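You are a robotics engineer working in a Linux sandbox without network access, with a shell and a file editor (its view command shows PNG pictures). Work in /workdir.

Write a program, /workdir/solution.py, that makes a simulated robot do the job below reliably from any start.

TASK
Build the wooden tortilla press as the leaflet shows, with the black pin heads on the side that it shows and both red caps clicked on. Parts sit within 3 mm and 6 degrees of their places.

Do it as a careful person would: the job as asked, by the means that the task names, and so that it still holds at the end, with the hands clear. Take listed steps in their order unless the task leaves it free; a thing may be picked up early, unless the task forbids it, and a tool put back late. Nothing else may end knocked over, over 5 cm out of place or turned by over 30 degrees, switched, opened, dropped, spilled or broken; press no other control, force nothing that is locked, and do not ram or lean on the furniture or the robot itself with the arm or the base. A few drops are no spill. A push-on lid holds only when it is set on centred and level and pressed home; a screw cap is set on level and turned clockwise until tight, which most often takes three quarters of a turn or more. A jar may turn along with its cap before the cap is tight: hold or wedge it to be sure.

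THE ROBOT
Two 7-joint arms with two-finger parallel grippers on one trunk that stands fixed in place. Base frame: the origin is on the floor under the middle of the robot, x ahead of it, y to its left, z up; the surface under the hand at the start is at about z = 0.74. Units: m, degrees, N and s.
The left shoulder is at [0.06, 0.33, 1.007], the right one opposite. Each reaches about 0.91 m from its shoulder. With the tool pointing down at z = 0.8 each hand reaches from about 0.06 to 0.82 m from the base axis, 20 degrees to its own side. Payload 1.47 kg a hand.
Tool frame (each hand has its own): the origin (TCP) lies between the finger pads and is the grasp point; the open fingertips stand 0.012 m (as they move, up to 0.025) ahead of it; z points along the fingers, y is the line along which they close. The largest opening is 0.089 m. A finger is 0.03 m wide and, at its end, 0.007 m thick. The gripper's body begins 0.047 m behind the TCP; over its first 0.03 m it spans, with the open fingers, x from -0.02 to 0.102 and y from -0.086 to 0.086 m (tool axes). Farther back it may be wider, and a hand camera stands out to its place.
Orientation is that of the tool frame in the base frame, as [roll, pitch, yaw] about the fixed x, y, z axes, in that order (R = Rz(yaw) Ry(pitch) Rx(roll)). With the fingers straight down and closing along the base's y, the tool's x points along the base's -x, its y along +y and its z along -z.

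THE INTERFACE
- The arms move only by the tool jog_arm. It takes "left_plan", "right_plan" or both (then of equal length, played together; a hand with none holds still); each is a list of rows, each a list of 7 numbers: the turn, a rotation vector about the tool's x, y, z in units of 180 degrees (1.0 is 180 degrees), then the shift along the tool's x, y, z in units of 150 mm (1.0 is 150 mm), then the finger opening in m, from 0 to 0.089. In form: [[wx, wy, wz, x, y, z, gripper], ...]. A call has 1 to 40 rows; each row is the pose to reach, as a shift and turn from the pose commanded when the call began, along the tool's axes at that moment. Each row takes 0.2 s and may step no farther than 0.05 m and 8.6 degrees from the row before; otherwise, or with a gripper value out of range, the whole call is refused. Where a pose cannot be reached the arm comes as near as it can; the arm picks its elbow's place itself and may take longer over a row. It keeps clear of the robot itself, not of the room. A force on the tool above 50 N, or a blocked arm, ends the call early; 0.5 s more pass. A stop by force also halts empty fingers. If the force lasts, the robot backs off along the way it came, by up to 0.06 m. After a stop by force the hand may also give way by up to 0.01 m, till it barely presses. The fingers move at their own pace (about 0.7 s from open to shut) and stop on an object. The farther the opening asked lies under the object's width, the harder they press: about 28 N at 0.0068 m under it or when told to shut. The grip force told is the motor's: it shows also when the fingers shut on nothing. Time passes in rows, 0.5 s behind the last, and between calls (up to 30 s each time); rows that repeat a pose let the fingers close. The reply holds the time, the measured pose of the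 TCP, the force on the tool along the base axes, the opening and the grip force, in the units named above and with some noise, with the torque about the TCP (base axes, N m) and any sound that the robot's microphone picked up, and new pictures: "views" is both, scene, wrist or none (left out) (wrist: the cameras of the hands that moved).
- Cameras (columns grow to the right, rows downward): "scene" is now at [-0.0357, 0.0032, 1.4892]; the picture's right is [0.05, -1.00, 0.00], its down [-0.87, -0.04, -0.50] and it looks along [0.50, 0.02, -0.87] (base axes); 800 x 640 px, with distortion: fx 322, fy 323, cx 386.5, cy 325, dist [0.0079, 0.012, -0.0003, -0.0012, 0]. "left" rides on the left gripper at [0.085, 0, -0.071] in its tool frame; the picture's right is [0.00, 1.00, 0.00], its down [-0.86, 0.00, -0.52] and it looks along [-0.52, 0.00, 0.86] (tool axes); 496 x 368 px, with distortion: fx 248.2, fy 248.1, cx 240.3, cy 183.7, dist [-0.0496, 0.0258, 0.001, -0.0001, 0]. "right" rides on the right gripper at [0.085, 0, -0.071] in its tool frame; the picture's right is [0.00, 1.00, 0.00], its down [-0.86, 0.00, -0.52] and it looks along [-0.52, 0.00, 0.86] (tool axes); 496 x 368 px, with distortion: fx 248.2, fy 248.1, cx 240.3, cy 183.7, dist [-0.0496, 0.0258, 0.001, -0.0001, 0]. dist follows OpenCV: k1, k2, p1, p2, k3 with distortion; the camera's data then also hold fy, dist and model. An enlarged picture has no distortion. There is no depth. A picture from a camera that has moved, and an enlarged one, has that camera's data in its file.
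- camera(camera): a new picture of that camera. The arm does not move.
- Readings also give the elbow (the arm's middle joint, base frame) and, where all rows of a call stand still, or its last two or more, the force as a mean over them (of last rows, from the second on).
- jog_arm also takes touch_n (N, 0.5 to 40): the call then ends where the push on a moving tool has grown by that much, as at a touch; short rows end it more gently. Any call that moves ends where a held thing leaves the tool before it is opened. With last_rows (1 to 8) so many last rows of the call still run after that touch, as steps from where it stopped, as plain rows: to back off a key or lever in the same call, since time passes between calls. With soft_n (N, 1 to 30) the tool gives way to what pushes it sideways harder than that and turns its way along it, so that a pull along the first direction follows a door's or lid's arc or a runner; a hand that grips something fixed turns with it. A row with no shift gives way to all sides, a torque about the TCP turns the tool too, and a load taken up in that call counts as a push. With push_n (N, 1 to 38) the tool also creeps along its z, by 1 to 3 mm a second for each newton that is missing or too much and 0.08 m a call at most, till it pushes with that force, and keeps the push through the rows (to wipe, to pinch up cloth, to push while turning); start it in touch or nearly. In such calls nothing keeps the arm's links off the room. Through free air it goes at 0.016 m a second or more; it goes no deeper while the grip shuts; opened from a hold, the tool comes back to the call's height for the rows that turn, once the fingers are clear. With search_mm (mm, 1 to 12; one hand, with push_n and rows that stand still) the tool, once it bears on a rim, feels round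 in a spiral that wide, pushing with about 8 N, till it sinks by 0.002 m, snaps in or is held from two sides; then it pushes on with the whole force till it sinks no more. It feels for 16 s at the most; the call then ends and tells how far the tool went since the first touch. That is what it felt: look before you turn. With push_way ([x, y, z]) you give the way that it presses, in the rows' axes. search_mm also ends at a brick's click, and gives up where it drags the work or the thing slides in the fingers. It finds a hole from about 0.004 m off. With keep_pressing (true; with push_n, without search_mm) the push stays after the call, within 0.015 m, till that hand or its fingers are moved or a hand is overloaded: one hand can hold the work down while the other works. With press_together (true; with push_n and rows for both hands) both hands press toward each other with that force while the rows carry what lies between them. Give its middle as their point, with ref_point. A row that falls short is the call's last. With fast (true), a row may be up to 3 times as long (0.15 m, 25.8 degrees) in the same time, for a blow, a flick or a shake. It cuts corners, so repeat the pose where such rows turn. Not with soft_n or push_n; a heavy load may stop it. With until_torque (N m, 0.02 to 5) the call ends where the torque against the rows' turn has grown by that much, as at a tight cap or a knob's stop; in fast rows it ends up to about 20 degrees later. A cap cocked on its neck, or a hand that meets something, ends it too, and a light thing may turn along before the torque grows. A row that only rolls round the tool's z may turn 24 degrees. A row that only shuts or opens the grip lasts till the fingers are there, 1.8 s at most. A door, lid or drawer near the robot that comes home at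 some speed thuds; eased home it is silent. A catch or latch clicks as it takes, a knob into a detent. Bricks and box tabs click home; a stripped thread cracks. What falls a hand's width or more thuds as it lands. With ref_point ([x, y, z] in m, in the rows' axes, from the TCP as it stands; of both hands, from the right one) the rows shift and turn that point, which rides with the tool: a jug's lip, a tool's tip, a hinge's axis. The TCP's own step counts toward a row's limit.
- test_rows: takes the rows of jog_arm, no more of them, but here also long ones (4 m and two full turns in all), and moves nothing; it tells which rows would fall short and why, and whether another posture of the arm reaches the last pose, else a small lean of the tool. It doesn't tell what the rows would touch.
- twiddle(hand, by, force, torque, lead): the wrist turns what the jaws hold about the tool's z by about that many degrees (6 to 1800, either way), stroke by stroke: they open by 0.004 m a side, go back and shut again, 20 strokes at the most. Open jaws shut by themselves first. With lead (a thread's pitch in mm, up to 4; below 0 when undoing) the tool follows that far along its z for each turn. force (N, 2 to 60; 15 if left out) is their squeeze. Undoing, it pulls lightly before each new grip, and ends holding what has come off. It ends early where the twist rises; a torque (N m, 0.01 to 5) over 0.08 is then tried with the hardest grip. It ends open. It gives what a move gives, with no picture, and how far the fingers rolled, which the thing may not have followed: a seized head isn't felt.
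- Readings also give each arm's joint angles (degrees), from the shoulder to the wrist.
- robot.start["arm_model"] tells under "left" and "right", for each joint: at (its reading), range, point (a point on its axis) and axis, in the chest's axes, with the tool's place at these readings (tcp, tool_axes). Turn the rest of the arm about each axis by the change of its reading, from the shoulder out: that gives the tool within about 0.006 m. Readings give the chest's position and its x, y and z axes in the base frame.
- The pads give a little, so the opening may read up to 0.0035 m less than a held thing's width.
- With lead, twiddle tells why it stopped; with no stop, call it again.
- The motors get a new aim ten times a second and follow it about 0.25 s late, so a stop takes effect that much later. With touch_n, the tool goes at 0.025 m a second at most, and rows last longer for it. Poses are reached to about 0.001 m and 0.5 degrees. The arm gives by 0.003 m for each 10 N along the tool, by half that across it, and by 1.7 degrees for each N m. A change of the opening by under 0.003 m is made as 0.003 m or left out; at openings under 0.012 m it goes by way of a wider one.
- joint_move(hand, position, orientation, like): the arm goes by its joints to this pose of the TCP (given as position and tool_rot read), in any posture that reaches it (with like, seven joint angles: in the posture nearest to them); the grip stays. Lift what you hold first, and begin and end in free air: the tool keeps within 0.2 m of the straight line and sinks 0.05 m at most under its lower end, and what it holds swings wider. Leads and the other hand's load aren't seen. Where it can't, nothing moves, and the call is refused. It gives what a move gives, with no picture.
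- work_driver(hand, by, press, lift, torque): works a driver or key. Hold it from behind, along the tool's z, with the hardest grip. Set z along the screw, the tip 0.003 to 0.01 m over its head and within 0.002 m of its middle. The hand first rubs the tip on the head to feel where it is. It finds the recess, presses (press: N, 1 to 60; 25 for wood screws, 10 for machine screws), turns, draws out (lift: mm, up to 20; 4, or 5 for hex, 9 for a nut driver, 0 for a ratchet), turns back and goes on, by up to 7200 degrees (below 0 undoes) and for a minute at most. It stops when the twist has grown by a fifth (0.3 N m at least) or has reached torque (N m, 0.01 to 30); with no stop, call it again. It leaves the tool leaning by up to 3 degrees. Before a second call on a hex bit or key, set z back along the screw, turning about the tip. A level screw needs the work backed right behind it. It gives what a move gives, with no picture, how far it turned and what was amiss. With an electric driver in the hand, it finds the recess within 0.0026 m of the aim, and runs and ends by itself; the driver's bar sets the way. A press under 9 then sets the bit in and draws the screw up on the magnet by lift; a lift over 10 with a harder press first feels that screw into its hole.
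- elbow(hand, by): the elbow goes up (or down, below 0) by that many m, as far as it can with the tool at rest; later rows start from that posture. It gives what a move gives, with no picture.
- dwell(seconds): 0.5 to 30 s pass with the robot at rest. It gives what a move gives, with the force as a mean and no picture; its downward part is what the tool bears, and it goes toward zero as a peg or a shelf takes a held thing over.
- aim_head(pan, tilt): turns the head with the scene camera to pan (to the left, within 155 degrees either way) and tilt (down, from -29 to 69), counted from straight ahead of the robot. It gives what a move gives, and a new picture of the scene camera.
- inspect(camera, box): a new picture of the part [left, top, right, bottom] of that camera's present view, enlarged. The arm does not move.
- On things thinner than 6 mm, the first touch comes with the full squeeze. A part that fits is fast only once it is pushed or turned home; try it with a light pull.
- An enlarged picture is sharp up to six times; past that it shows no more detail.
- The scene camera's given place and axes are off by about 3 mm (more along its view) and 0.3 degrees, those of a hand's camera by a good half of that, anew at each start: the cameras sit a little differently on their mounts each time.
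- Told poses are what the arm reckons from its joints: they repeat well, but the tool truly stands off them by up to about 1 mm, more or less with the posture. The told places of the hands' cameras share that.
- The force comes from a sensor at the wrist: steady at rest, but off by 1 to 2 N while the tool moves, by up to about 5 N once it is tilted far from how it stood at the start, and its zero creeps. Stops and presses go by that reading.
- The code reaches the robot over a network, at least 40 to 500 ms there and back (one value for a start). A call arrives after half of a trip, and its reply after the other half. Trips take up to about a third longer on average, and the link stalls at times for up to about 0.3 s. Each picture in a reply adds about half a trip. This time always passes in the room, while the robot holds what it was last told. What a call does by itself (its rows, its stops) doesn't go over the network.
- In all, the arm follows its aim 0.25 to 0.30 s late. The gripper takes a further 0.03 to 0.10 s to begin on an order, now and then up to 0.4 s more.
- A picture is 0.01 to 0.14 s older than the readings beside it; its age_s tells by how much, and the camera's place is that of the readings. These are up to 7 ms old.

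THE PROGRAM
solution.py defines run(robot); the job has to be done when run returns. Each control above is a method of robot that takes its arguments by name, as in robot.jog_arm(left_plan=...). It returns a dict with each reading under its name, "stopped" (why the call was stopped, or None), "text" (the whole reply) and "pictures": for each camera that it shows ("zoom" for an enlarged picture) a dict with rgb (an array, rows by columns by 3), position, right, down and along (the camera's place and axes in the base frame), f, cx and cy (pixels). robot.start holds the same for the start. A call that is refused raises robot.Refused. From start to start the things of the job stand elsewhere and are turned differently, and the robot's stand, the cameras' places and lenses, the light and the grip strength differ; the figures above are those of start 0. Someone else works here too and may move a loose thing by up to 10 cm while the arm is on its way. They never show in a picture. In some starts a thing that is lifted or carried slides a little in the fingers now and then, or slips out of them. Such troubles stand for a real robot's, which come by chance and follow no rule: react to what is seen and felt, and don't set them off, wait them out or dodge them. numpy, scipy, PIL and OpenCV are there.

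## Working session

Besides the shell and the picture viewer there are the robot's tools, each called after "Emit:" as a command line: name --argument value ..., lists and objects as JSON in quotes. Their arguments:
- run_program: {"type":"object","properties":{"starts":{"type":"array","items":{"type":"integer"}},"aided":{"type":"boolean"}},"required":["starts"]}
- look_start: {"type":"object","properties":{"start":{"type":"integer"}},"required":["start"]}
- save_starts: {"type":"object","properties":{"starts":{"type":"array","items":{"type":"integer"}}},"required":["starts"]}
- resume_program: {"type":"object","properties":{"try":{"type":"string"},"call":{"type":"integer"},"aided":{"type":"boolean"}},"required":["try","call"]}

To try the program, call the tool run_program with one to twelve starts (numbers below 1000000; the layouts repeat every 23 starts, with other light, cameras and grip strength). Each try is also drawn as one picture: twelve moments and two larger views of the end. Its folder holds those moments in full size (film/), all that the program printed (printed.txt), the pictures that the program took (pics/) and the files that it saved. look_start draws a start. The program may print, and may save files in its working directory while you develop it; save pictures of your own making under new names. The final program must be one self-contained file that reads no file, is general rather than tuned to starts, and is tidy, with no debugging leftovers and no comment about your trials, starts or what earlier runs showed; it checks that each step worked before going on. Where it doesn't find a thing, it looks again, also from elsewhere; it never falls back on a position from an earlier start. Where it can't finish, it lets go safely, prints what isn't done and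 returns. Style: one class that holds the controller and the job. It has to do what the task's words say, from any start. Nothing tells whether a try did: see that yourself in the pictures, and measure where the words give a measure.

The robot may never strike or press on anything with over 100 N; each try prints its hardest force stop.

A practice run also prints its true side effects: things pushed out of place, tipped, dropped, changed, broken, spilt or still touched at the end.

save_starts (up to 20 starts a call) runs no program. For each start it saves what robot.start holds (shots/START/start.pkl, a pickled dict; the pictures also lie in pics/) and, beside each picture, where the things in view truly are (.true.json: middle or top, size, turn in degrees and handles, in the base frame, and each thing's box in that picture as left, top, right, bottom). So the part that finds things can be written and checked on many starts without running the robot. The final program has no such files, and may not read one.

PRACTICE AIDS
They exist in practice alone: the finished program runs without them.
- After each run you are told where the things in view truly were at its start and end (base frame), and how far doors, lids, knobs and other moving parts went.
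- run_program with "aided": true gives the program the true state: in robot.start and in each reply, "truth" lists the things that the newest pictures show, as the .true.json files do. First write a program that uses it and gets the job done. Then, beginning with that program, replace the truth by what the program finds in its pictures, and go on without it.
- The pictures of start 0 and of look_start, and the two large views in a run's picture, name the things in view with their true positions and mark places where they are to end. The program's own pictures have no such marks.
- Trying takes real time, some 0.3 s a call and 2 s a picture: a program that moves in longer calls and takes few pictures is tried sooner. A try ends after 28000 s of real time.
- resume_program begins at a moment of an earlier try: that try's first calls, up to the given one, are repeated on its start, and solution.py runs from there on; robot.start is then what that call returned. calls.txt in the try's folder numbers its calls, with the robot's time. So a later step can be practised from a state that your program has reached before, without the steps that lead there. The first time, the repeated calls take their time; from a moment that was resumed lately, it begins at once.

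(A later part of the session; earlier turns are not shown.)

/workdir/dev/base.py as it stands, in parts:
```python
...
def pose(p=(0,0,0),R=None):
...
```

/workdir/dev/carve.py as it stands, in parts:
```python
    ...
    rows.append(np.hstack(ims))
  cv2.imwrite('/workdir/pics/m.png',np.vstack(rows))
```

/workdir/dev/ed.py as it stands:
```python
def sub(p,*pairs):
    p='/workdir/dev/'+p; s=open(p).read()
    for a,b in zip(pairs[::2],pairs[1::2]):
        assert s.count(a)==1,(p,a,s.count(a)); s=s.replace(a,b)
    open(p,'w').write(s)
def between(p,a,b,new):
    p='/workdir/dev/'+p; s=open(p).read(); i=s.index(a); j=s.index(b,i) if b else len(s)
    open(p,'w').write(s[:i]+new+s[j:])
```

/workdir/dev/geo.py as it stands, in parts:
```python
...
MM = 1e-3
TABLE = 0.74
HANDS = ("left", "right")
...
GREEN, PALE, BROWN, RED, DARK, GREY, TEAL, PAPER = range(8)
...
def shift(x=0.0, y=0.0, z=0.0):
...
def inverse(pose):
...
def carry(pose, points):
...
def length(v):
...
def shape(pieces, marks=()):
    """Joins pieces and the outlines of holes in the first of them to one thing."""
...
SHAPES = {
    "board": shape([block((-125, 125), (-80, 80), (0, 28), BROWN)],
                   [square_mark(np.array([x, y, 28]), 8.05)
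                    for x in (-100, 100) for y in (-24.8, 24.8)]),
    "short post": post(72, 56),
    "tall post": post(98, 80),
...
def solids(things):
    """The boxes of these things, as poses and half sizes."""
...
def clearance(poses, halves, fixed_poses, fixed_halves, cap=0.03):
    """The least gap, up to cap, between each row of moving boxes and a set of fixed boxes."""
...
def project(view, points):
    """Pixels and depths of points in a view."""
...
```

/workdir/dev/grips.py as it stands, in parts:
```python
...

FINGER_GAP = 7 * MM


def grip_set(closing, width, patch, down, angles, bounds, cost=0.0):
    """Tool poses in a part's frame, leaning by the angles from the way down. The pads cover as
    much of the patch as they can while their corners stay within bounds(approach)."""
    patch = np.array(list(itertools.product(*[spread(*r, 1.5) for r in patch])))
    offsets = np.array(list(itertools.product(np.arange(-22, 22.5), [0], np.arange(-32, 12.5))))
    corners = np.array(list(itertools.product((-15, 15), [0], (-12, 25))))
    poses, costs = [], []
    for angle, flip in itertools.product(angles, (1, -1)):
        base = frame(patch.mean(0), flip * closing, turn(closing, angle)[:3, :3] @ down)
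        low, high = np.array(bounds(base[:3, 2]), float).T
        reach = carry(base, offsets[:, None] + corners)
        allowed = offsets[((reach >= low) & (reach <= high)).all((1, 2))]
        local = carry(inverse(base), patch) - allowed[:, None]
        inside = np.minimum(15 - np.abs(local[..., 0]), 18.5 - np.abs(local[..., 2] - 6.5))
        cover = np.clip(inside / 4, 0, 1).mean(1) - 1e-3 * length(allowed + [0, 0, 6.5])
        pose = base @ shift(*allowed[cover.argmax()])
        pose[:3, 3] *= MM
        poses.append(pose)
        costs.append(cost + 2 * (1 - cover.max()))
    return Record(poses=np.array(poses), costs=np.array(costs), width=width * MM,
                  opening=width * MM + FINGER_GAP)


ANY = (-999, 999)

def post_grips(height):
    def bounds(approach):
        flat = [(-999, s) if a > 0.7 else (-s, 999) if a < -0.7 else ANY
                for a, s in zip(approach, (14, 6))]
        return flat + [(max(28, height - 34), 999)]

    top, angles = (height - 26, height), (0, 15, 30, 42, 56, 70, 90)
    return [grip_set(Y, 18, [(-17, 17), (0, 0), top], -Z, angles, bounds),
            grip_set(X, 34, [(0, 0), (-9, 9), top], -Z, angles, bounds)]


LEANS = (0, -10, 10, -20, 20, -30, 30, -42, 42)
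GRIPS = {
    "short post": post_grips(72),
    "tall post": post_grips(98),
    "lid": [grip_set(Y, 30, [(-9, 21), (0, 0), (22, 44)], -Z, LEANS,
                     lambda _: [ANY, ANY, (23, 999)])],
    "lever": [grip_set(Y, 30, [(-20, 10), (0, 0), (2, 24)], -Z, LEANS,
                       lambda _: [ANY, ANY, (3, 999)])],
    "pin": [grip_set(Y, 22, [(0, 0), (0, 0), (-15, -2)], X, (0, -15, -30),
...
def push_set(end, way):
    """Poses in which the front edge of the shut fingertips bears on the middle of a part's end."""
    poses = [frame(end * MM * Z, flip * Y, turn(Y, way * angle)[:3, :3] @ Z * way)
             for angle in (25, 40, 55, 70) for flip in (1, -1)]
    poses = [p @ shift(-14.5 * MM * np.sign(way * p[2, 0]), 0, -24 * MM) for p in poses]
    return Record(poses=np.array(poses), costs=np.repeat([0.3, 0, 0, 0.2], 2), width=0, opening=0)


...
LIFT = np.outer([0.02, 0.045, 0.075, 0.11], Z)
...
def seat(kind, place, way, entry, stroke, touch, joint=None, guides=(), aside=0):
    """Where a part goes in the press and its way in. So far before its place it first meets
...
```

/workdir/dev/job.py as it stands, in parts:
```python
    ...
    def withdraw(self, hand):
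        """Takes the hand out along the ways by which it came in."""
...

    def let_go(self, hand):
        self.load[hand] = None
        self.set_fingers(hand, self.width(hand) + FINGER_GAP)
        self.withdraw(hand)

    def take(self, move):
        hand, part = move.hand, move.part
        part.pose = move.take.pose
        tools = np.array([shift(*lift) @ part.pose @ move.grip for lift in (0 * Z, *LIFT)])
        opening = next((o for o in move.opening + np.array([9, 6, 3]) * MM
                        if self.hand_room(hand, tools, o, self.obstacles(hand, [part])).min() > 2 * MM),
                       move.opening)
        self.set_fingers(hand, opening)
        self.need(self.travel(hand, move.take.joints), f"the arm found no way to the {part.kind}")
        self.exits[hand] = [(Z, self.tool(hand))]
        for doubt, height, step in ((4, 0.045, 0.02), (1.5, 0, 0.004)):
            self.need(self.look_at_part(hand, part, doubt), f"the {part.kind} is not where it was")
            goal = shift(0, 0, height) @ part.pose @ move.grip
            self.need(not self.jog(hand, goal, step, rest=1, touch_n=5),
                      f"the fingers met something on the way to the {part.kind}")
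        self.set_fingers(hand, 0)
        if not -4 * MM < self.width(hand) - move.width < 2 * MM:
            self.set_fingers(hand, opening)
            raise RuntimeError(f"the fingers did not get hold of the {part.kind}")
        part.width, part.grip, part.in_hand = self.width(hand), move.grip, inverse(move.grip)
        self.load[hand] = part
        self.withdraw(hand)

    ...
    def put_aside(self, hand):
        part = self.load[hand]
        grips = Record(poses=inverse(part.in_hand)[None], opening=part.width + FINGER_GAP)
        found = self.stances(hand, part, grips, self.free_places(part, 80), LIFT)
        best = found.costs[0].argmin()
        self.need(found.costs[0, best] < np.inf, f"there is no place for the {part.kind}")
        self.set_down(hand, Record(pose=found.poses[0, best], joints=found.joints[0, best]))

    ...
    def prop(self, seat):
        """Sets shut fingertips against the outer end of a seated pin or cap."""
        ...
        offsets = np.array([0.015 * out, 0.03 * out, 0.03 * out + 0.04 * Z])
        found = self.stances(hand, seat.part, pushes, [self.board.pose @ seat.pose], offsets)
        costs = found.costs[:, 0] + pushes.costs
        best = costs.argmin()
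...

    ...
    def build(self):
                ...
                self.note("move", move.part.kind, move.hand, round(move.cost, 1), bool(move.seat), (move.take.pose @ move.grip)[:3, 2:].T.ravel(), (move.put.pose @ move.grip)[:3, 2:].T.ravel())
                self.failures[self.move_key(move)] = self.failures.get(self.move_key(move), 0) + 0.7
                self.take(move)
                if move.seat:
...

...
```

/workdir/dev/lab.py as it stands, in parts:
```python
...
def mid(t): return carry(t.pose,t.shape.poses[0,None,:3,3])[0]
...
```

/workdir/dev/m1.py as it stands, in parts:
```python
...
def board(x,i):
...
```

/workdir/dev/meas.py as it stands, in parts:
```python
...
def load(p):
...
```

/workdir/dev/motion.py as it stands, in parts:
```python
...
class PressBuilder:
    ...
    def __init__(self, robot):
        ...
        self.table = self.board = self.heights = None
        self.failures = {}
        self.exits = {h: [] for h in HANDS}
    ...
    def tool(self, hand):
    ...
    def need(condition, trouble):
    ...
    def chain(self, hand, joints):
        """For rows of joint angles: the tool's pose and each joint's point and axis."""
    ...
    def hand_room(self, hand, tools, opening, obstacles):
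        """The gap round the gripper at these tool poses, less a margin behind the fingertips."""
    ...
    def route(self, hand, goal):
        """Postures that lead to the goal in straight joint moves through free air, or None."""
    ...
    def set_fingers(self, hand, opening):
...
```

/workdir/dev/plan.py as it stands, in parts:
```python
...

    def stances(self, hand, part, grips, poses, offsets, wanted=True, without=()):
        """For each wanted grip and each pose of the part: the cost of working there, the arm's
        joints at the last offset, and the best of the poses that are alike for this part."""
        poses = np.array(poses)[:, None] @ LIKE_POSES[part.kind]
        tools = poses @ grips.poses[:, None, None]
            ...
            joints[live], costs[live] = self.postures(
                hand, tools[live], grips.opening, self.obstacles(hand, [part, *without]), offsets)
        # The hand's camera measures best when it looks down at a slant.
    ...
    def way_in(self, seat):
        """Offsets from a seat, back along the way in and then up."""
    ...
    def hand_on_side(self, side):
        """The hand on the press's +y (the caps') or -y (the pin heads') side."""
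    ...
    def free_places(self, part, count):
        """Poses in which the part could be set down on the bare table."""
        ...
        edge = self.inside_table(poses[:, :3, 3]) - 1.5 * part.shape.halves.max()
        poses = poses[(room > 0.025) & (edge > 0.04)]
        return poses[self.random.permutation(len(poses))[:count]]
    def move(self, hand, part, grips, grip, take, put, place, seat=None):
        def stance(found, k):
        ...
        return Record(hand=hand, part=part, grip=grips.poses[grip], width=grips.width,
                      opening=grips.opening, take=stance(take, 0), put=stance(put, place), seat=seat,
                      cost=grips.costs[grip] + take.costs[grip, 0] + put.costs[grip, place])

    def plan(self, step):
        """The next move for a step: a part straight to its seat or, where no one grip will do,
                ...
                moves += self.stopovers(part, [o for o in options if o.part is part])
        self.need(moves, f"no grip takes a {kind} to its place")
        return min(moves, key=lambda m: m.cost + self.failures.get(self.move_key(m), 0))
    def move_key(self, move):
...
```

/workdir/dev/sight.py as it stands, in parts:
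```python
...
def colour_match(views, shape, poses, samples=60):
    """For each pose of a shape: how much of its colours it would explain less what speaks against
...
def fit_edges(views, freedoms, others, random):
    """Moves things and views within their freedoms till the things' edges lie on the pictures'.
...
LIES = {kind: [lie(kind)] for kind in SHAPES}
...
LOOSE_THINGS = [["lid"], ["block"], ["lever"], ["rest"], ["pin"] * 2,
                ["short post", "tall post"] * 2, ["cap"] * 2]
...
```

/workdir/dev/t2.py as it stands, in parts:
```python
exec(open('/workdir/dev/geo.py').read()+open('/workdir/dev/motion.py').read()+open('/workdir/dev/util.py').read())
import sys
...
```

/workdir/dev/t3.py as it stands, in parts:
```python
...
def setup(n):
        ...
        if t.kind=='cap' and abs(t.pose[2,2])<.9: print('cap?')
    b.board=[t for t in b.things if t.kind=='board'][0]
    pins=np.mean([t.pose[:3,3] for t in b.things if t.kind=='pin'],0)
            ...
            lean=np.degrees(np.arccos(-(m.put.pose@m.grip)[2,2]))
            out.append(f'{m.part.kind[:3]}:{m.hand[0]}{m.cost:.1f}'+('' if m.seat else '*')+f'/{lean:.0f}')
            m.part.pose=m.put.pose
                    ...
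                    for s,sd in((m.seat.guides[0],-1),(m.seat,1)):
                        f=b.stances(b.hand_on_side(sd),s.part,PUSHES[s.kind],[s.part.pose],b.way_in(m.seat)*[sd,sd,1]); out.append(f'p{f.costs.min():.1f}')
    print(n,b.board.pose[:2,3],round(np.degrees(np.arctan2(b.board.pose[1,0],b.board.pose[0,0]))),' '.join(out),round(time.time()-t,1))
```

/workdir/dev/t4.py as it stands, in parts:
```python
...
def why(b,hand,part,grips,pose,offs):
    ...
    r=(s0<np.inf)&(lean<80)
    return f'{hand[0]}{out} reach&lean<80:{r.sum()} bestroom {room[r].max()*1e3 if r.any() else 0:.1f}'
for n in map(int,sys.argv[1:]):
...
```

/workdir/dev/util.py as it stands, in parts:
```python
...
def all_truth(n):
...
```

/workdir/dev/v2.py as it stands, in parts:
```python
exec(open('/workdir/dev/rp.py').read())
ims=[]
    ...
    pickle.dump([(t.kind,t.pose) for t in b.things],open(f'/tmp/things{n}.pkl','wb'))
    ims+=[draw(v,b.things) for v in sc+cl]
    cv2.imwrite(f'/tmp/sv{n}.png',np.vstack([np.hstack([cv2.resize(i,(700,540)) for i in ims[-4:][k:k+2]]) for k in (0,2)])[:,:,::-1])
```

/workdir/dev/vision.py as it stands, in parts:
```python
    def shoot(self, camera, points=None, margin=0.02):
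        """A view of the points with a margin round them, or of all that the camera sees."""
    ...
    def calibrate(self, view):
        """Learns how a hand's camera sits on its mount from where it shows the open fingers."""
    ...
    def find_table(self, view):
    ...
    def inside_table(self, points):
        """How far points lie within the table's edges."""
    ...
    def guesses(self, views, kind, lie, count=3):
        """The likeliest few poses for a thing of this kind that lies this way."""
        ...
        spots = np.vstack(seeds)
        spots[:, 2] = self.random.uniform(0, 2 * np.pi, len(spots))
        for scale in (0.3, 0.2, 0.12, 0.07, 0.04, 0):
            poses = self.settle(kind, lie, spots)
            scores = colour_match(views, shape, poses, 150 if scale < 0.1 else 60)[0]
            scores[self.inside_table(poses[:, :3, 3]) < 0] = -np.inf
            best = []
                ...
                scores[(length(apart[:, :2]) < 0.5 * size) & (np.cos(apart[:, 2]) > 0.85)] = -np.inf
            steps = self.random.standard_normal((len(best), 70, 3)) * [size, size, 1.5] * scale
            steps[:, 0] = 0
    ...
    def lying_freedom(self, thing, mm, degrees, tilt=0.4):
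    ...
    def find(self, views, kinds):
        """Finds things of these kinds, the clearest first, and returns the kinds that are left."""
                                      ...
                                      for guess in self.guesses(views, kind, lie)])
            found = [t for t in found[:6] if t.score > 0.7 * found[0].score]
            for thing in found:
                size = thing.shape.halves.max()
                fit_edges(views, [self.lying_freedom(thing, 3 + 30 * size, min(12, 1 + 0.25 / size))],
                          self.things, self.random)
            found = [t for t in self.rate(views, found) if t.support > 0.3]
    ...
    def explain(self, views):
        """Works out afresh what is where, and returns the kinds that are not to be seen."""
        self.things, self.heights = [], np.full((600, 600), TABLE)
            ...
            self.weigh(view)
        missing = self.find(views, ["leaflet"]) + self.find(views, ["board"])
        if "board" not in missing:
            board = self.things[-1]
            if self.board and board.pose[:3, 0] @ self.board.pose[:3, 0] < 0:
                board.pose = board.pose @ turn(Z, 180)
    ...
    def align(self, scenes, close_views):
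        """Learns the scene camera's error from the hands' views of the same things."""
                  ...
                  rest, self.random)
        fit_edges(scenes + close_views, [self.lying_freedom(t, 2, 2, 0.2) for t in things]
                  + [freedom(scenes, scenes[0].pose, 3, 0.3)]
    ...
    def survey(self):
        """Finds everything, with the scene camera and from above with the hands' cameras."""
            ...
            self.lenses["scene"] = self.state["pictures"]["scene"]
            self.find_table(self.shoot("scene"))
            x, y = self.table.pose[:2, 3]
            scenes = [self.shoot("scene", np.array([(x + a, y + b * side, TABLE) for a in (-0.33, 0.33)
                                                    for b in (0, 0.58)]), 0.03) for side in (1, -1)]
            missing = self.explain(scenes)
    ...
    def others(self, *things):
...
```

View /tmp/sv6.png

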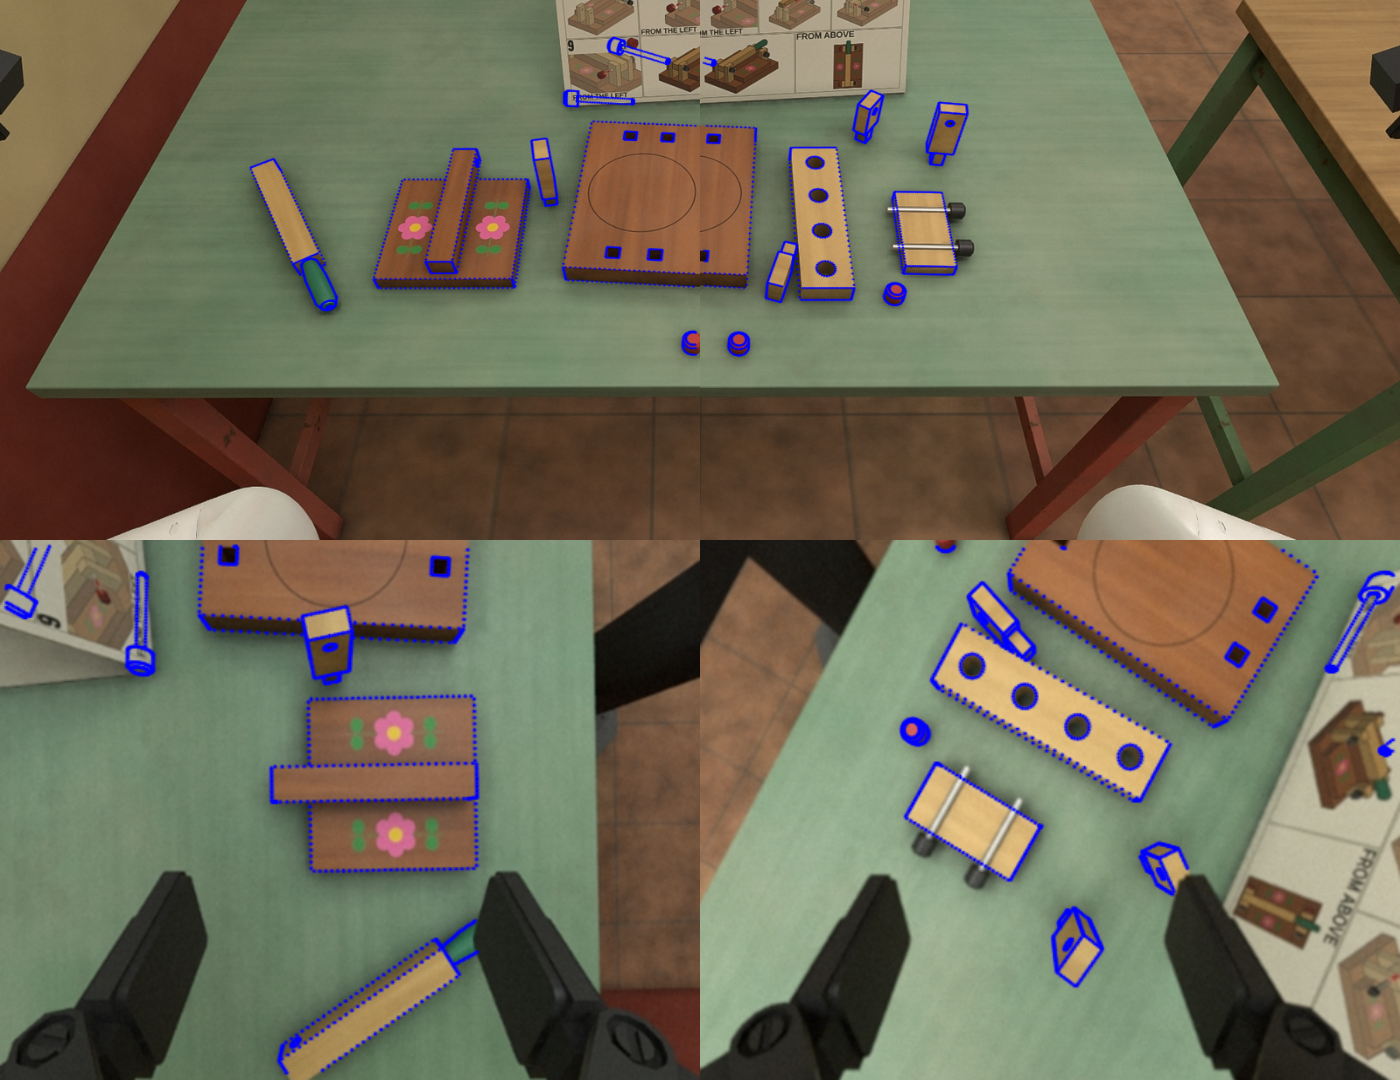

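View /tmp/sv1.png

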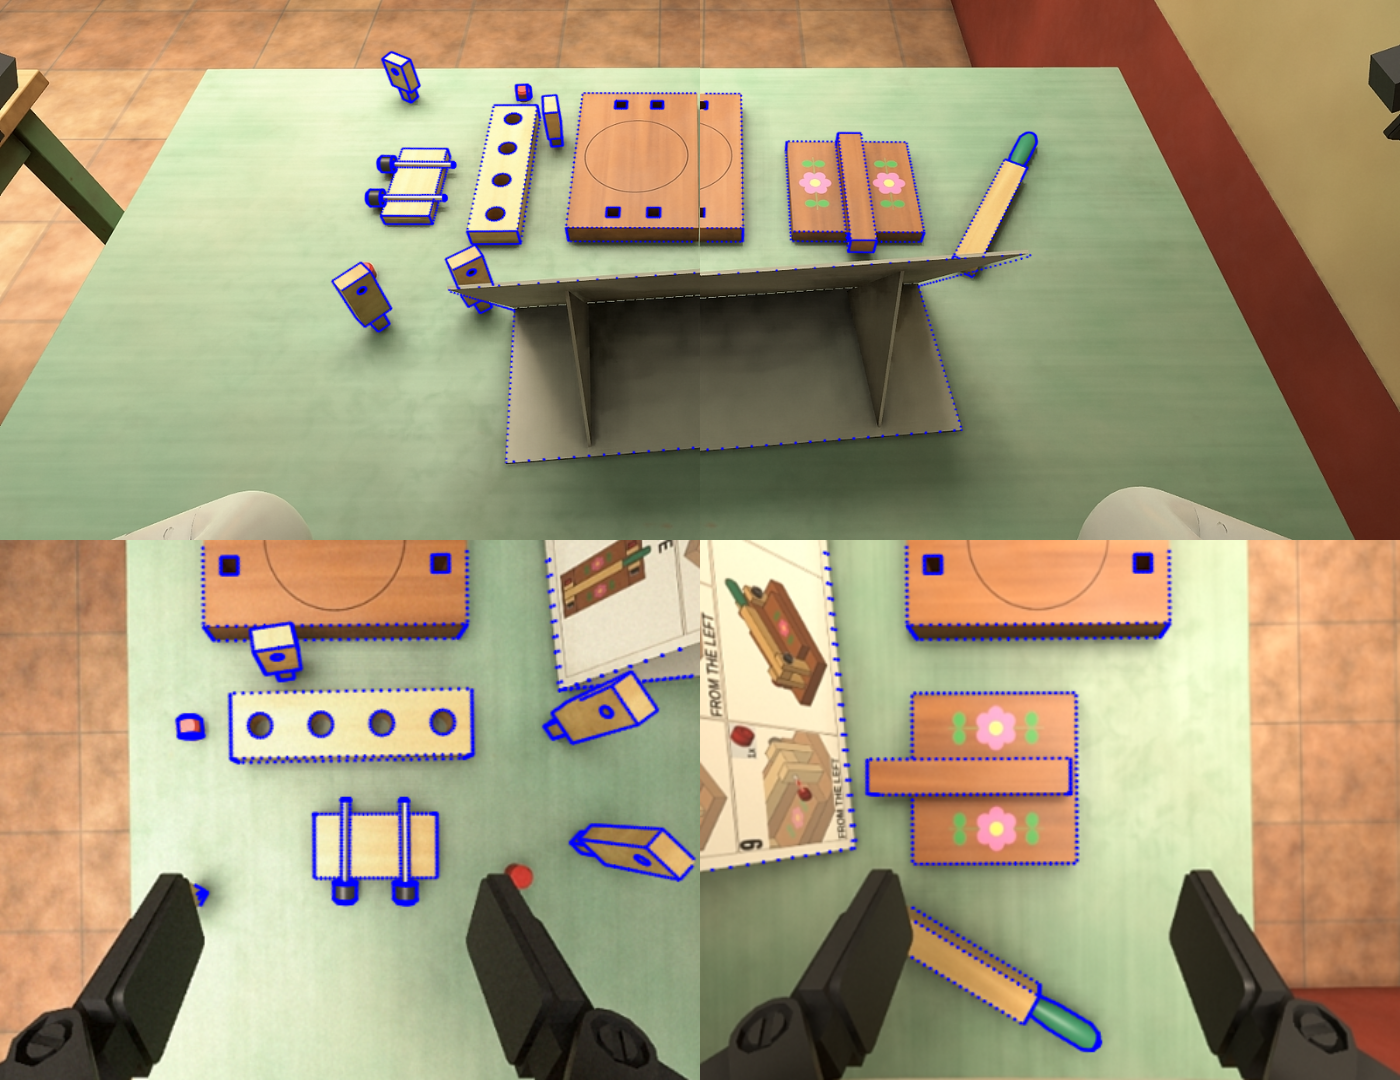

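```bash
cd /workdir/dev; cat > q.py <<'EOF'
exec(open('/workdir/dev/rp.py').read())
ims=[]
for n in map(int,sys.argv[1:]):
    b,vs,tr=survey(n); b.find_table(vs[0])
    for k in (3,5): b.calibrate(vs[k+1]); vs[k].pose=vs[k].pose@b.camera_errors[vs[k].camera]
    sc=[vs[1],vs[2]]; cl=[vs[3],vs[5]]
    LOOSE_THINGS[-1]=[]
    m=b.explain(sc); b.align(sc,cl); m=b.explain(sc+cl); views=sc+cl
    for T in [t for t in tr if t.kind=='cap']:
        out=[]
        for lie in LIES['cap']:
            gs=[g for g in b.guesses(views,'cap',lie) if length(mid(g)-mid(T))<.015]
            for g in gs:
                s0=colour_match(views,g.shape,g.pose[None],999); fit_edges(views,[b.lying_freedom(g,3.3,12)],b.things,b.random); s1=colour_match(views,g.shape,g.pose[None],999)
                out.append(f'z{g.pose[2,2]:.0f}:{s0[0][0]:.0f}>{s1[0][0]:.0f}/{s1[1][0]:.0f} s{g.support:.2f} h{mid(g)[2]:.3f}')
        print(n,out)
        for v in views:
            u=project(v,mid(T))[0].astype(int)
            if (u>20).all() and (u<np.array(v.rgb.shape[1::-1])-20).all():
                ims+=[v.rgb[u[1]-20:u[1]+20,u[0]-20:u[0]+20],np.repeat(np.uint8(127+97*v.evidence[RED,u[1]-20:u[1]+20,u[0]-20:u[0]+20,None]),3,2)]
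ims=[cv2.resize(i,(100,100),interpolation=0) for i in ims]; ims+=[ims[0]*0]*(-len(ims)%12)
cv2.imwrite('/workdir/pics/m.png',np.vstack([np.hstack(ims[i:i+12]) for i in range(0,len(ims),12)])[:,:,::-1])
EOF
python3 q.py 1 5 10 19
```

```text
1 ['z1:462>415/963 s0.75 h0.748', 'z1:458>428/959 s0.75 h0.748', 'z1:455>434/963 s0.74 h0.748', 'z-0:494>476/851 s0.57 h0.750', 'z-0:487>438/865 s0.53 h0.749', 'z-0:474>421/949 s0.53 h0.749', 'z-1:483>476/967 s0.64 h0.747', 'z-1:481>491/964 s0.65 h0.747', 'z-1:480>491/964 s0.65 h0.747']
1 []
5 ['z1:539>510/967 s0.62 h0.748', 'z1:539>524/967 s0.62 h0.748', 'z1:536>507/965 s0.62 h0.748', 'z-0:562>544/857 s0.49 h0.750', 'z0:548>471/865 s0.49 h0.749', 'z-0:544>477/869 s0.47 h0.750', 'z-1:577>540/968 s0.54 h0.747']
5 ['z-1:596>563/741 s0.45 h0.748']
10 ['z1:744>679/930 s0.76 h0.749', 'z1:736>684/926 s0.76 h0.749', 'z1:736>662/930 s0.76 h0.749', 'z0:753>734/875 s0.58 h0.749', 'z-1:813>766/936 s0.65 h0.747', 'z-1:811>773/937 s0.65 h0.747', 'z-1:809>774/937 s0.65 h0.747']
10 ['z-0:748>679/954 s0.58 h0.748', 'z-0:733>708/954 s0.58 h0.748']
19 []
19 ['z1:681>618/959 s0.78 h0.749', 'z1:676>621/961 s0.78 h0.749', 'z1:672>622/961 s0.78 h0.749', 'z-0:697>624/939 s0.55 h0.749', 'z-0:670>662/870 s0.54 h0.750', 'z-0:667>596/945 s0.52 h0.749', 'z-1:726>673/963 s0.67 h0.747', 'z-1:723>664/966 s0.67 h0.747', 'z-1:722>705/966 s0.66 h0.747']
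```

View /workdir/pics/m.png

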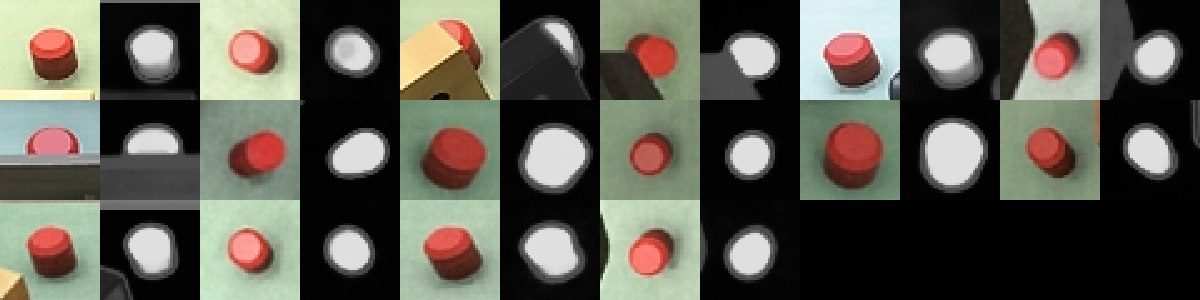

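```bash
cd /workdir/dev; cat > q.py <<'EOF'
from ed import *
sub('vision.py','''        spots[:, 2] = self.random.uniform(0, 2 * np.pi, len(spots))
''','''        spin = 0 if kind == "cap" and abs(lie[2, 2]) > 0.9 else 1.5
        spots[:, 2] = self.random.uniform(0, 4.2 * spin, len(spots))
''','[size, size, 1.5] * scale','[size, size, spin] * scale','found[:6] if','found[:9] if',
'''        missing = self.find(views, ["leaflet"]) + self.find(views, ["board"])
''','''        missing = self.find(views, ["leaflet"])
        views = views[1:]
        missing += self.find(views, ["board"])
''','''        """Works out afresh what is where, and returns the kinds that are not to be seen."""''','''        """Works out afresh what is where, and returns the kinds that are not to be seen. The first
        view is the wide one, which serves only for the leaflet."""''',
'''            self.find_table(self.shoot("scene"))
''','''            scenes = [self.shoot("scene")]
            self.find_table(scenes[0])
''','''            scenes = [self.shoot("scene", np.array([(x + a, y + b * side, TABLE) for a in (-0.33, 0.33)
                                                    for b in (0, 0.58)]), 0.03) for side in (1, -1)]''','''            scenes += [self.shoot("scene", np.array([(x + a, y + b * side, TABLE) for a in (-0.33, 0.33)
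                                                     for b in (0, 0.58)]), 0.03) for side in (1, -1)]''','fit_edges(scenes + close_views, [self.lying','fit_edges(scenes[1:] + close_views, [self.lying')
sub('v2.py','sc=[vs[1],vs[2]]','sc=vs[:3]','for v in sc+cl]','for v in sc[1:]+cl]')
sub('t3.py','''    b.board=[t for t in b.things if t.kind=='board'][0]''','''    if n in (5,6,10,11,20,21): b.things=[Record(kind=k,shape=SHAPES[k],pose=p) for k,p in pickle.load(open(f'/tmp/things{n}.pkl','rb'))]
    b.board=[t for t in b.things if t.kind=='board'][0]''')
EOF
python3 q.py; (OMP_NUM_THREADS=1 python3 v2.py 0 1 2 4 5 6 > /tmp/a2.txt 2>&1 &  OMP_NUM_THREADS=1 python3 v2.py 10 11 19 20 21 > /tmp/b2.txt 2>&1; wait); cat /tmp/a2.txt /tmp/b2.txt | sed -E 's/[a-z]{3} [0-3]\/[0-2] \.[0-9]+;? ?//g'; python3 t4.py 6 11 21 10 20 5| sed 's/reach&lean<80/R/g; s/bestroom/b/g'
```

```text
0 13s [] lea 7/0 .72
   leaflet [ 6.214  0.799  2.74  -0.005  0.018  0.119]
1 13s ['cap'] cap 358/0 .74 BAD; lea 6/1 .60; 
   leaflet [ 5.201  0.26   0.481  0.012  0.445 -0.33 ]
2 16s [] lea 5/0 .70
   leaflet [ 3.905 -0.136  0.182  0.322  0.263  0.019]
4 18s ['pin'] pin 59/0 .67 BAD; lea 41/1 .50 BAD; 
   leaflet [  4.938 -40.329   0.314  -0.104   0.681   0.467]
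5 15s [] pin 4/0 .57; 
6 20s [] 
10 13s [] tal 17/89 .70 BAD; 
11 13s [] sho 17/86 .73 BAD; lea 8/0 .72
   leaflet [ 7.985 -0.233  2.369  0.003 -0.035  0.225]
19 16s [] lea 6/1 .68; 
   leaflet [ 5.955 -0.468  0.688 -0.363  0.034 -0.506]
20 18s [] 
21 17s [] sho 25/179 .65 BAD; pin 4/6 .44; 
== 6 short post
 take [ 0.533 -0.081  0.756] l[12, 0, 0, 0, 0] R:7 b -3.7 r[12, 0, 0, 0, 0] R:10 b -3.2
 put  [0.715 0.061 0.743] l[24, 16, 7, 5, 5] R:8 b 4.6 r[24, 16, 8, 8, 8] R:10 b 4.6
 take [ 0.533 -0.081  0.756] l[0, 0, 0, 0, 0] R:0 b 0.0 r[0, 0, 0, 0, 0] R:0 b 0.0
 put  [0.715 0.061 0.743] l[24, 17, 13, 13, 13] R:14 b 16.7 r[24, 17, 2, 2, 2] R:8 b 7.6
== 11 short post
 take [ 0.545 -0.196  0.748] l[0, 0, 0, 0, 0] R:0 b 0.0 r[0, 0, 0, 0, 0] R:0 b 0.0
 put  [ 0.489 -0.005  0.743] l[24, 21, 16, 16, 16] R:18 b 4.6 r[24, 21, 16, 16, 16] R:18 b 4.6
 take [ 0.545 -0.196  0.748] l[12, 0, 0, 0, 0] R:0 b 0.0 r[12, 0, 0, 0, 0] R:10 b -3.6
 put  [ 0.489 -0.005  0.743] l[24, 17, 17, 17, 17] R:20 b 16.7 r[24, 17, 16, 16, 16] R:22 b 16.7
== 10 tall post
 take [ 0.489 -0.19   0.776] l[0, 0, 0, 0, 0] R:0 b 0.0 r[0, 0, 0, 0, 0] R:0 b 0.0
 put  [ 0.467 -0.038  0.743] l[24, 23, 20, 20, 20] R:20 b 4.6 r[24, 23, 20, 18, 18] R:20 b 4.6
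 take [ 0.489 -0.19   0.776] l[12, 0, 0, 0, 0] R:12 b -13.9 r[12, 0, 0, 0, 0] R:12 b -13.9
 put  [ 0.467 -0.038  0.743] l[24, 18, 18, 18, 18] R:20 b 30.0 r[24, 18, 18, 18, 18] R:24 b 30.0
```

```bash
cd /workdir/dev; cat > q.py <<'EOF'
exec(open('/workdir/dev/rp.py').read())
ims=[]
for n in (6,10,11,21):
    b,vs,tr=survey(n); th=[Record(kind=k,shape=SHAPES[k],pose=p) for k,p in pickle.load(open(f'/tmp/things{n}.pkl','rb'))]
    P=[t for t in th if 'post' in t.kind and t.pose[2,2]<.5][0]; print(n,P.kind,P.pose[:3])
    print([ (t['centre'],t['yaw'],t['foot_top_z']) for t in all_truth(n) if 'post' in t['name'] and t['tilt']>20])
    for v,r in ((vs[2],75),(vs[5],60)):
        u=project(v,mid(P))[0].astype(int); im=cv2.copyMakeBorder(v.rgb,99,99,99,99,0); ims.append(cv2.resize(im[u[1]+99-r:u[1]+99+r,u[0]+99-r:u[0]+99+r],(330,330),interpolation=cv2.INTER_CUBIC))
cv2.imwrite('/workdir/pics/m.png',np.vstack([np.hstack(ims[i::2]) for i in range(2)])[:,:,::-1])
EOF
python3 q.py
```

```text
6 short post [[-0.001 -0.311 -0.95   0.533]
 [ 0.002 -0.95   0.311 -0.081]
 [-1.    -0.002  0.001  0.756]]
[([0.499, -0.071, 0.757], 72.0, [0.74, 0.774])]
10 tall post [[-1.    -0.001  0.014  0.489]
 [ 0.014 -0.     1.    -0.19 ]
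 [-0.001  1.     0.     0.776]]
[([0.491, -0.141, 0.777], 90.0, [0.768, 0.786])]
11 short post [[ 0.69   0.     0.724  0.545]
 [ 0.724 -0.002 -0.69  -0.196]
 [ 0.002  1.    -0.002  0.748]]
[([0.57, -0.221, 0.749], 132.0, [0.74, 0.758])]
21 short post [[-0.001  0.003 -1.     0.368]
 [ 0.001 -1.    -0.003 -0.091]
 [-1.    -0.001  0.001  0.756]]
[([0.333, -0.091, 0.757], -89.0, [0.74, 0.774])]
```

View /workdir/pics/m.png

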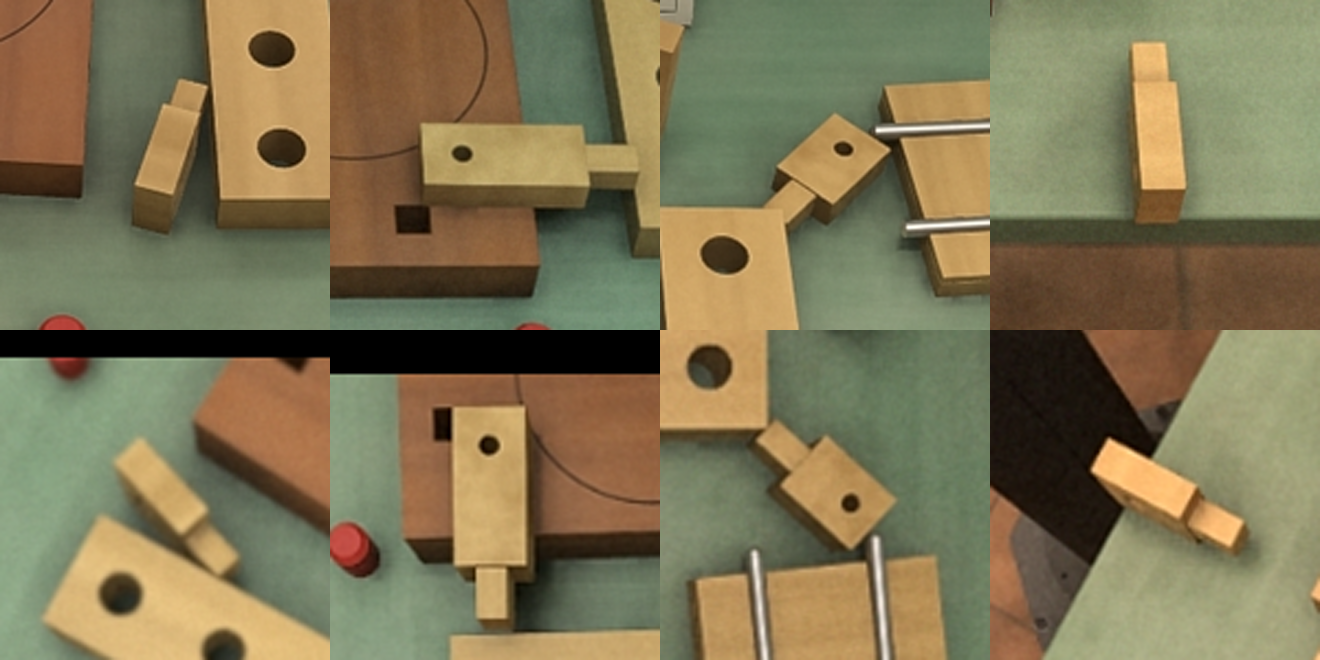

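```bash
cd /workdir/dev; cat > q.py <<'EOF'
from ed import *
between('grips.py','def post_grips','LEANS =','''def post_grips(height):
    """Grips at the top, and dearer ones along the length for a post that lies in a tight spot."""
    def grips(halves, patch, span, angles, cost):
        def bounds(approach):
            return [(-999, s) if a > 0.7 else (-s, 999) if a < -0.7 else ANY
                    for a, s in zip(approach, (14, 6))] + [span]

        x, y = halves
        return [grip_set(Y, 2 * y, [(-x, x), (0, 0), patch], -Z, angles, bounds, cost),
                grip_set(X, 2 * x, [(0, 0), (-y, y), patch], -Z, angles, bounds, cost)]

    body, peg = (17, 9), (7.5, 7.5)
    return [*grips(body, (height - 26, height), (height - 34, 999), (0, 15, 30, 42, 56, 70, 90), 0),
            *grips(body, (height - 13, height), (height - 14, 999), (0, 30, 56, 90), 1.5),
            *grips(body, (24, 44), (-999, 50), (90,), 1.5),
            *grips(peg, (0, 20), (-999, 22), (90,), 2.5)]


''')
between('plan.py','    def stances','        poses = np.array(poses)','''    def stances(self, hand, part, grips, poses, offsets, wanted=True, gap=FINGER_GAP):
        """For each wanted grip and each pose of the part: the cost of working there, the arm's
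        joints at the last offset, and the best of the poses that are alike for this part."""
''')
sub('plan.py','hand, tools[live], grips.opening, self.obstacles(hand, [part, *without]), offsets)','hand, tools[live], grips.width + gap, self.obstacles(hand, [part]), offsets)',
'''                      opening=grips.opening, take=stance(take, 0), put=stance(put, place), seat=seat,''','''                      take=stance(take, 0), put=stance(put, place), seat=seat,''',
'''        poses = poses[(room > 0.025) & (edge > 0.04)]''','''        off_board = np.abs(carry(inverse(self.board.pose), poses[:, :3, 3]))[:, :2] > (0.19, 0.14)
        poses = poses[(room > 0.025) & (edge > 0.04) & off_board.any(1)]''')
between('plan.py','    def plan(',None,'''    def cost(self, move):
        """What a move costs; one that was tried before is dearer each time."""
        return move.cost + 0.7 * self.tried.count((move.part.kind, move.hand, move.grip.tobytes()))

    def stopovers(self, part, options, slack):
        """Moves to the table, each with the cost of going on from there added."""
        places = self.free_places(part, 12 if part.kind in ("cap", "pin") else 30)
        if not len(places):
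            return []
        onward, moves = np.full(len(places), 14.0), []
        best_take = min((o.take.costs[:, 0] + o.grips.costs).min() for o in options)
        best_put = min((o.put.costs.min(1) + o.grips.costs).min() for o in options)
        for option in options:
            takes = option.take.costs[:, 0] + option.grips.costs
            puts = option.put.costs.min(1) + option.grips.costs
            wanted = (takes < best_take + slack) | (puts < best_put + slack)
            option.there = self.stances(option.hand, part, option.grips, places, LIFT, wanted)
            onward = np.minimum(onward, (option.there.costs + puts[:, None]).min(0))
        for option in options:
            total = option.there.costs + onward + option.take.costs + option.grips.costs[:, None]
            grip, place = np.unravel_index(total.argmin(), total.shape)
            if total[grip, place] < np.inf:
                moves.append(self.move(option.hand, part, option.grips, grip, option.take, option.there, place))
                moves[-1].cost = total[grip, place] + 1
        return moves

    def moves_for(self, parts, step):
        """Ways to take one of these parts straight to a seat of the step or, where no one grip
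        does that well, to a place on the table from which a grip will."""
        kind = parts[0].kind
        due = kind == step[0].kind
        seats = [seat for seat in (step if due else self.seats) if seat.kind == kind and not seat.part]
        goals = [self.board.pose @ seat.pose for seat in seats]
        enders = [self.hand_on_side(1)] if kind == "cap" else HANDS
        moves, choices = [], []
        for part in parts:
            options = []
            for hand, grips in itertools.product(HANDS, GRIPS[kind]):
                take = self.stances(hand, part, grips, [part.pose], LIFT)
                put = self.stances(hand, part, grips, goals, self.way_in(seats[0]), hand in enders, 0)
                options.append(Record(hand=hand, grips=grips, take=take, put=put))
                moves += [self.move(hand, part, grips, g, take, put, k, seats[k])
                          for g, k in np.argwhere(take.costs + put.costs < np.inf) if due]
            if not due or any(o.put.costs.min() < np.inf for o in options):
                choices.append((part, options))
        for attempt in range(6):
            if moves and min(map(self.cost, moves)) < 4.5 + 2 * attempt:
                break
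            for part, options in choices:
                moves += self.stopovers(part, options, 1.5 + attempt)
        return moves

    def can_take(self, part, things):
        """Whether any grip gets at the part if just these things stand on the table."""
        known, self.things = self.things, things
        found = any(self.stances(hand, part, grips, [part.pose], LIFT).costs.min() < 5
                    for grips, hand in itertools.product(GRIPS[part.kind], HANDS))
        self.things = known
        return found

    def in_the_way(self, part):
        """Whether the press, as it grows, would meet this loose part or shut it in."""
        last = max(k for k, step in enumerate(self.steps) if step[0].kind == part.kind)
        coming = [Record(kind=seat.kind, shape=SHAPES[seat.kind], pose=self.board.pose @ seat.pose)
                  for step in self.steps[:last + 1] for seat in step if not seat.part]
        poses, halves = solids([part])
        room = clearance(poses[None], halves, *solids(coming), 0.2)[0]
        return room < 5 * MM or room < 0.2 and not self.can_take(part, self.things + coming)

    def plan(self, step):
        """The next move for a step. Parts that would get in the way go first, and so do those
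        that block the part that is due."""
        kind = step[0].kind
        loose = [t for t in self.others(*[seat.part for seat in self.seats]) if t.kind in GRIPS]
        due = [t for t in loose if t.kind == kind]
        self.need(due, f"no {kind} is to be seen")
        blocking = ([t] for t in loose for part in due
                    if t is not part and self.can_take(part, self.others(t)) > self.can_take(part, self.things))
        for parts in itertools.chain(([t] for t in loose if self.in_the_way(t)), [due], blocking):
            for move in sorted(self.moves_for(parts, step), key=self.cost)[:5]:
                if self.route(move.hand, move.take.joints):
                    self.tried.append((move.part.kind, move.hand, move.grip.tobytes()))
                    return move
        raise RuntimeError(f"no grip takes a {kind} to its place")
''')
sub('grips.py',''', width=width * MM,
                  opening=width * MM + FINGER_GAP)''',''', width=width * MM)''','width=0, opening=0)','width=0)','''FINGER_GAP = 7 * MM


def grip_set''','def grip_set','LIFT =','FINGER_GAP = 7 * MM\nLIFT =')
sub('motion.py','self.failures = {}','self.tried = []')
sub('job.py','''                self.failures[self.move_key(move)] = self.failures.get(self.move_key(move), 0) + 0.7
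''','','opening=part.width + FINGER_GAP','width=part.width','[self.board.pose @ seat.pose], offsets)','[self.board.pose @ seat.pose], offsets, gap=0)')
between('job.py','    def let_go','        self.set_fingers(hand, opening)','''    def roomy_opening(self, hand, part, width, tools, gaps):
        """The widest opening, by one of the gaps (mm) over the width, that has room at these poses."""
        obstacles = self.obstacles(hand, [part])
        return width + MM * next((gap for gap in gaps if self.hand_room(
            hand, tools, width + gap * MM, obstacles).min() > 1.1 * MM), gaps[-1])

    def let_go(self, hand):
        part, self.load[hand] = self.load[hand], None
        self.set_fingers(hand, self.roomy_opening(hand, part, part.width, self.tool(hand)[None], (12, 8, 4.5)))
        self.withdraw(hand)

    def take(self, move):
        hand, part = move.hand, move.part
        part.pose = move.take.pose
        tools = np.array([shift(*lift) @ part.pose @ move.grip for lift in (0 * Z, *LIFT)])
        opening = self.roomy_opening(hand, part, move.width, tools, (16, 13, 10, 7))
''')
sub('vision.py','''            scores[self.inside_table(poses[:, :3, 3]) < 0] = -np.inf''','''            scores[self.inside_table(spots) < -0.005] = -np.inf''',
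'''                fit_edges(views, [self.lying_freedom(thing, 3 + 30 * size, min(12, 1 + 0.25 / size))],
                          self.things, self.random)''','''                for mm in (25, 6) if thing.kind == "leaflet" else (3 + 30 * size,):
                    fit_edges(views, [self.lying_freedom(thing, mm, min(12, 1 + 0.25 / size))],
                              self.things, self.random)''')
sub('t3.py',"b.way_in(m.seat)*[sd,sd,1])","b.way_in(m.seat)*[sd,sd,1],gap=0)","c<6","c<8","+f'/{lean:.0f}'","")
EOF
python3 q.py; ./mk; (OMP_NUM_THREADS=1 python3 t3.py $(seq 0 11) > /tmp/a.txt 2>&1 &  OMP_NUM_THREADS=1 python3 t3.py $(seq 12 22) > /tmp/b.txt 2>&1; wait); cat /tmp/a.txt /tmp/b.txt | grep -v "Warn\|lean=" | sed 's/no grip takes a//g; s/to its place//g; s/p0.[0-3] //g; s/\[.*\] -*[0-9]* //'
```

```text
built
0 sho:l0.1 sho:r0.1 tal:l0.1 tal:r0.8 lid:r0.8 pin:r1.6 cap:l4.3 lev:l1.8 pin:r1.9 cap:l3.9 6.8
1 sho:l0.3 sho:l1.1 tal:l1.5 tal:l2.2 lid:l3.0 pin:l1.6 cap:l8.0* cap:r5.3 lev:r1.9 pin:l1.5 cap:l7.2* cap:r3.9 p0.8 9.2
2 sho:l1.1 sho:r3.5 tal:l1.3 tal:l2.8 lid:r0.6 pin:l1.7 cap:l8.2* cap:r5.2 lev:r1.7 pin:l1.8 cap:l6.4* cap:r3.7 8.1
3 sho:r0.0 sho:r0.2 tal:r0.1 tal:r1.0 lid:r0.6 pin:r1.5 cap:l6.4 p0.5 lev:l1.6 pin:r2.1 cap:l3.5 7.8
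4 sho:r0.0 sho:l0.1 tal:l3.1 tal:l4.5* tal:r1.5 lid:r2.7* lid:r0.9 pin:l1.7 cap:r7.3 lev:r2.2 pin:l3.4 cap:l7.4* cap:r3.9 p1.3 p1.0 7.3
5 cap:l5.6* sho:l0.0 sho:l0.0 tal:l2.8* tal:l1.7 tal:l4.8* tal:l1.8 lid:r2.7 pin:l1.7 cap:r6.0 lev:r3.2 pin:l4.1 cap:l6.5* cap:r3.7 p0.6 p0.4 8.7
6 sho:r0.7 sho:r7.3 tal:l0.0 tal:r0.0 lid:l0.8 pin:r3.0 cap:l5.1 lev:l1.7 pin:r2.0 cap:l3.4 9.9
7 sho:r0.0 sho:l0.1 tal:r0.1 tal:l0.1 lid:l0.8 pin:r2.1 cap:l3.9 lev:l2.3 pin:r2.1 cap:l3.9 p0.5 6.4
8 sho:r0.0 sho:l0.2 tal:r0.0 tal:r0.1 lid:l0.6 pin:r1.7 cap:l7.3* cap:l5.2 lev:l2.0 pin:r1.7 cap:l6.3 10.1
9 cap:l6.8* sho:l0.1 sho:l6.3* sho:r0.1 tal:l0.6 tal:l1.2 lid:r0.6 pin:l1.7 cap:r5.4 lev:r1.7 pin:l2.5 cap:l6.3* cap:r3.6 p0.6 9.9
10 tal:r4.3* sho:r0.1 sho:r1.3 tal:r0.1 tal:r0.5 lid:l0.6 pin:r1.7 cap:l6.6 lev:l1.5 pin:r1.7 cap:l5.9 9.2
11 sho:l0.0 sho:r10.3* sho:r4.1* sho:l0.0 tal:r0.1 tal:r0.4 lid:l0.8 pin:r1.5 cap:l4.1 lev:r2.1 pin:r2.1 cap:l4.4 p0.4 12.7
12 sho:l1.1 sho:l1.6 tal:r0.4 tal:r0.4 lid:l1.2 XXX  pin  cap:l5.2 p0.6 lev:l3.1 pin:r1.5 cap:l4.1 7.1
13 sho:l0.9 sho:l3.4 tal:l1.7 tal:l2.0 lid:r2.6* lid:l0.9 pin:l1.7 cap:l7.9* cap:r5.2 lev:r2.5 pin:l1.5 cap:l9.1* cap:r6.0 p2.6 10.8
14 sho:l0.5 sho:r0.5 tal:l0.1 tal:r0.1 lid:r0.7 pin:r1.8 cap:l4.1 lev:l1.8 pin:r2.5 cap:r5.9* cap:l3.8 5.1
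15 sho:r0.0 sho:r0.1 tal:r0.2 tal:r1.3 lid:l0.7 pin:r1.6 cap:l6.0 lev:l1.7 pin:r2.1 cap:r6.2* cap:l3.5 11.2
16 sho:l0.3 sho:l0.6 tal:r0.0 tal:l0.1 lid:l0.7 pin:r1.8 cap:l4.4 lev:l2.0 pin:r2.1 cap:r6.3* cap:l3.6 6.1
17 sho:r0.0 sho:l0.1 tal:r0.1 tal:r0.3 lid:l0.8 pin:r1.5 cap:l4.1 lev:l1.7 pin:r2.0 cap:l3.6 p0.4 5.9
18 sho:r0.1 sho:r0.4 tal:l0.0 tal:r0.1 lid:l0.8 pin:r1.5 cap:l5.7 lev:l1.7 pin:r1.7 cap:l3.8 9.1
19 sho:l0.3 sho:l2.9 tal:l1.5 tal:l1.7 lid:l1.7 pin:l1.7 cap:l7.9* cap:r5.2 lev:r2.9 pin:l1.6 cap:l11.0* cap:r7.5 p3.8 12.9
20 cap:l8.8* sho:r0.1 sho:r0.5 tal:l0.0 tal:r0.1 lid:l0.6 pin:r1.8 cap:l5.2 lev:l2.6 pin:r1.9 cap:r5.8* cap:l3.5 7.6
21 sho:l0.0 sho:l4.5* sho:l0.0 tal:r0.1 tal:r0.1 lid:l1.2 pin:r1.8 cap:l5.4 lev:l1.7 pin:r1.9 cap:l4.6 16.6
22 sho:l0.5 sho:l5.9* sho:l0.0 tal:l3.1 tal:l3.5* tal:l2.2 lid:r3.3* lid:r1.2 pin:l1.6 cap:l8.0* cap:r5.3 lev:r3.1 pin:l1.5 cap:l6.8* cap:r3.9 p0.7 14.2
```

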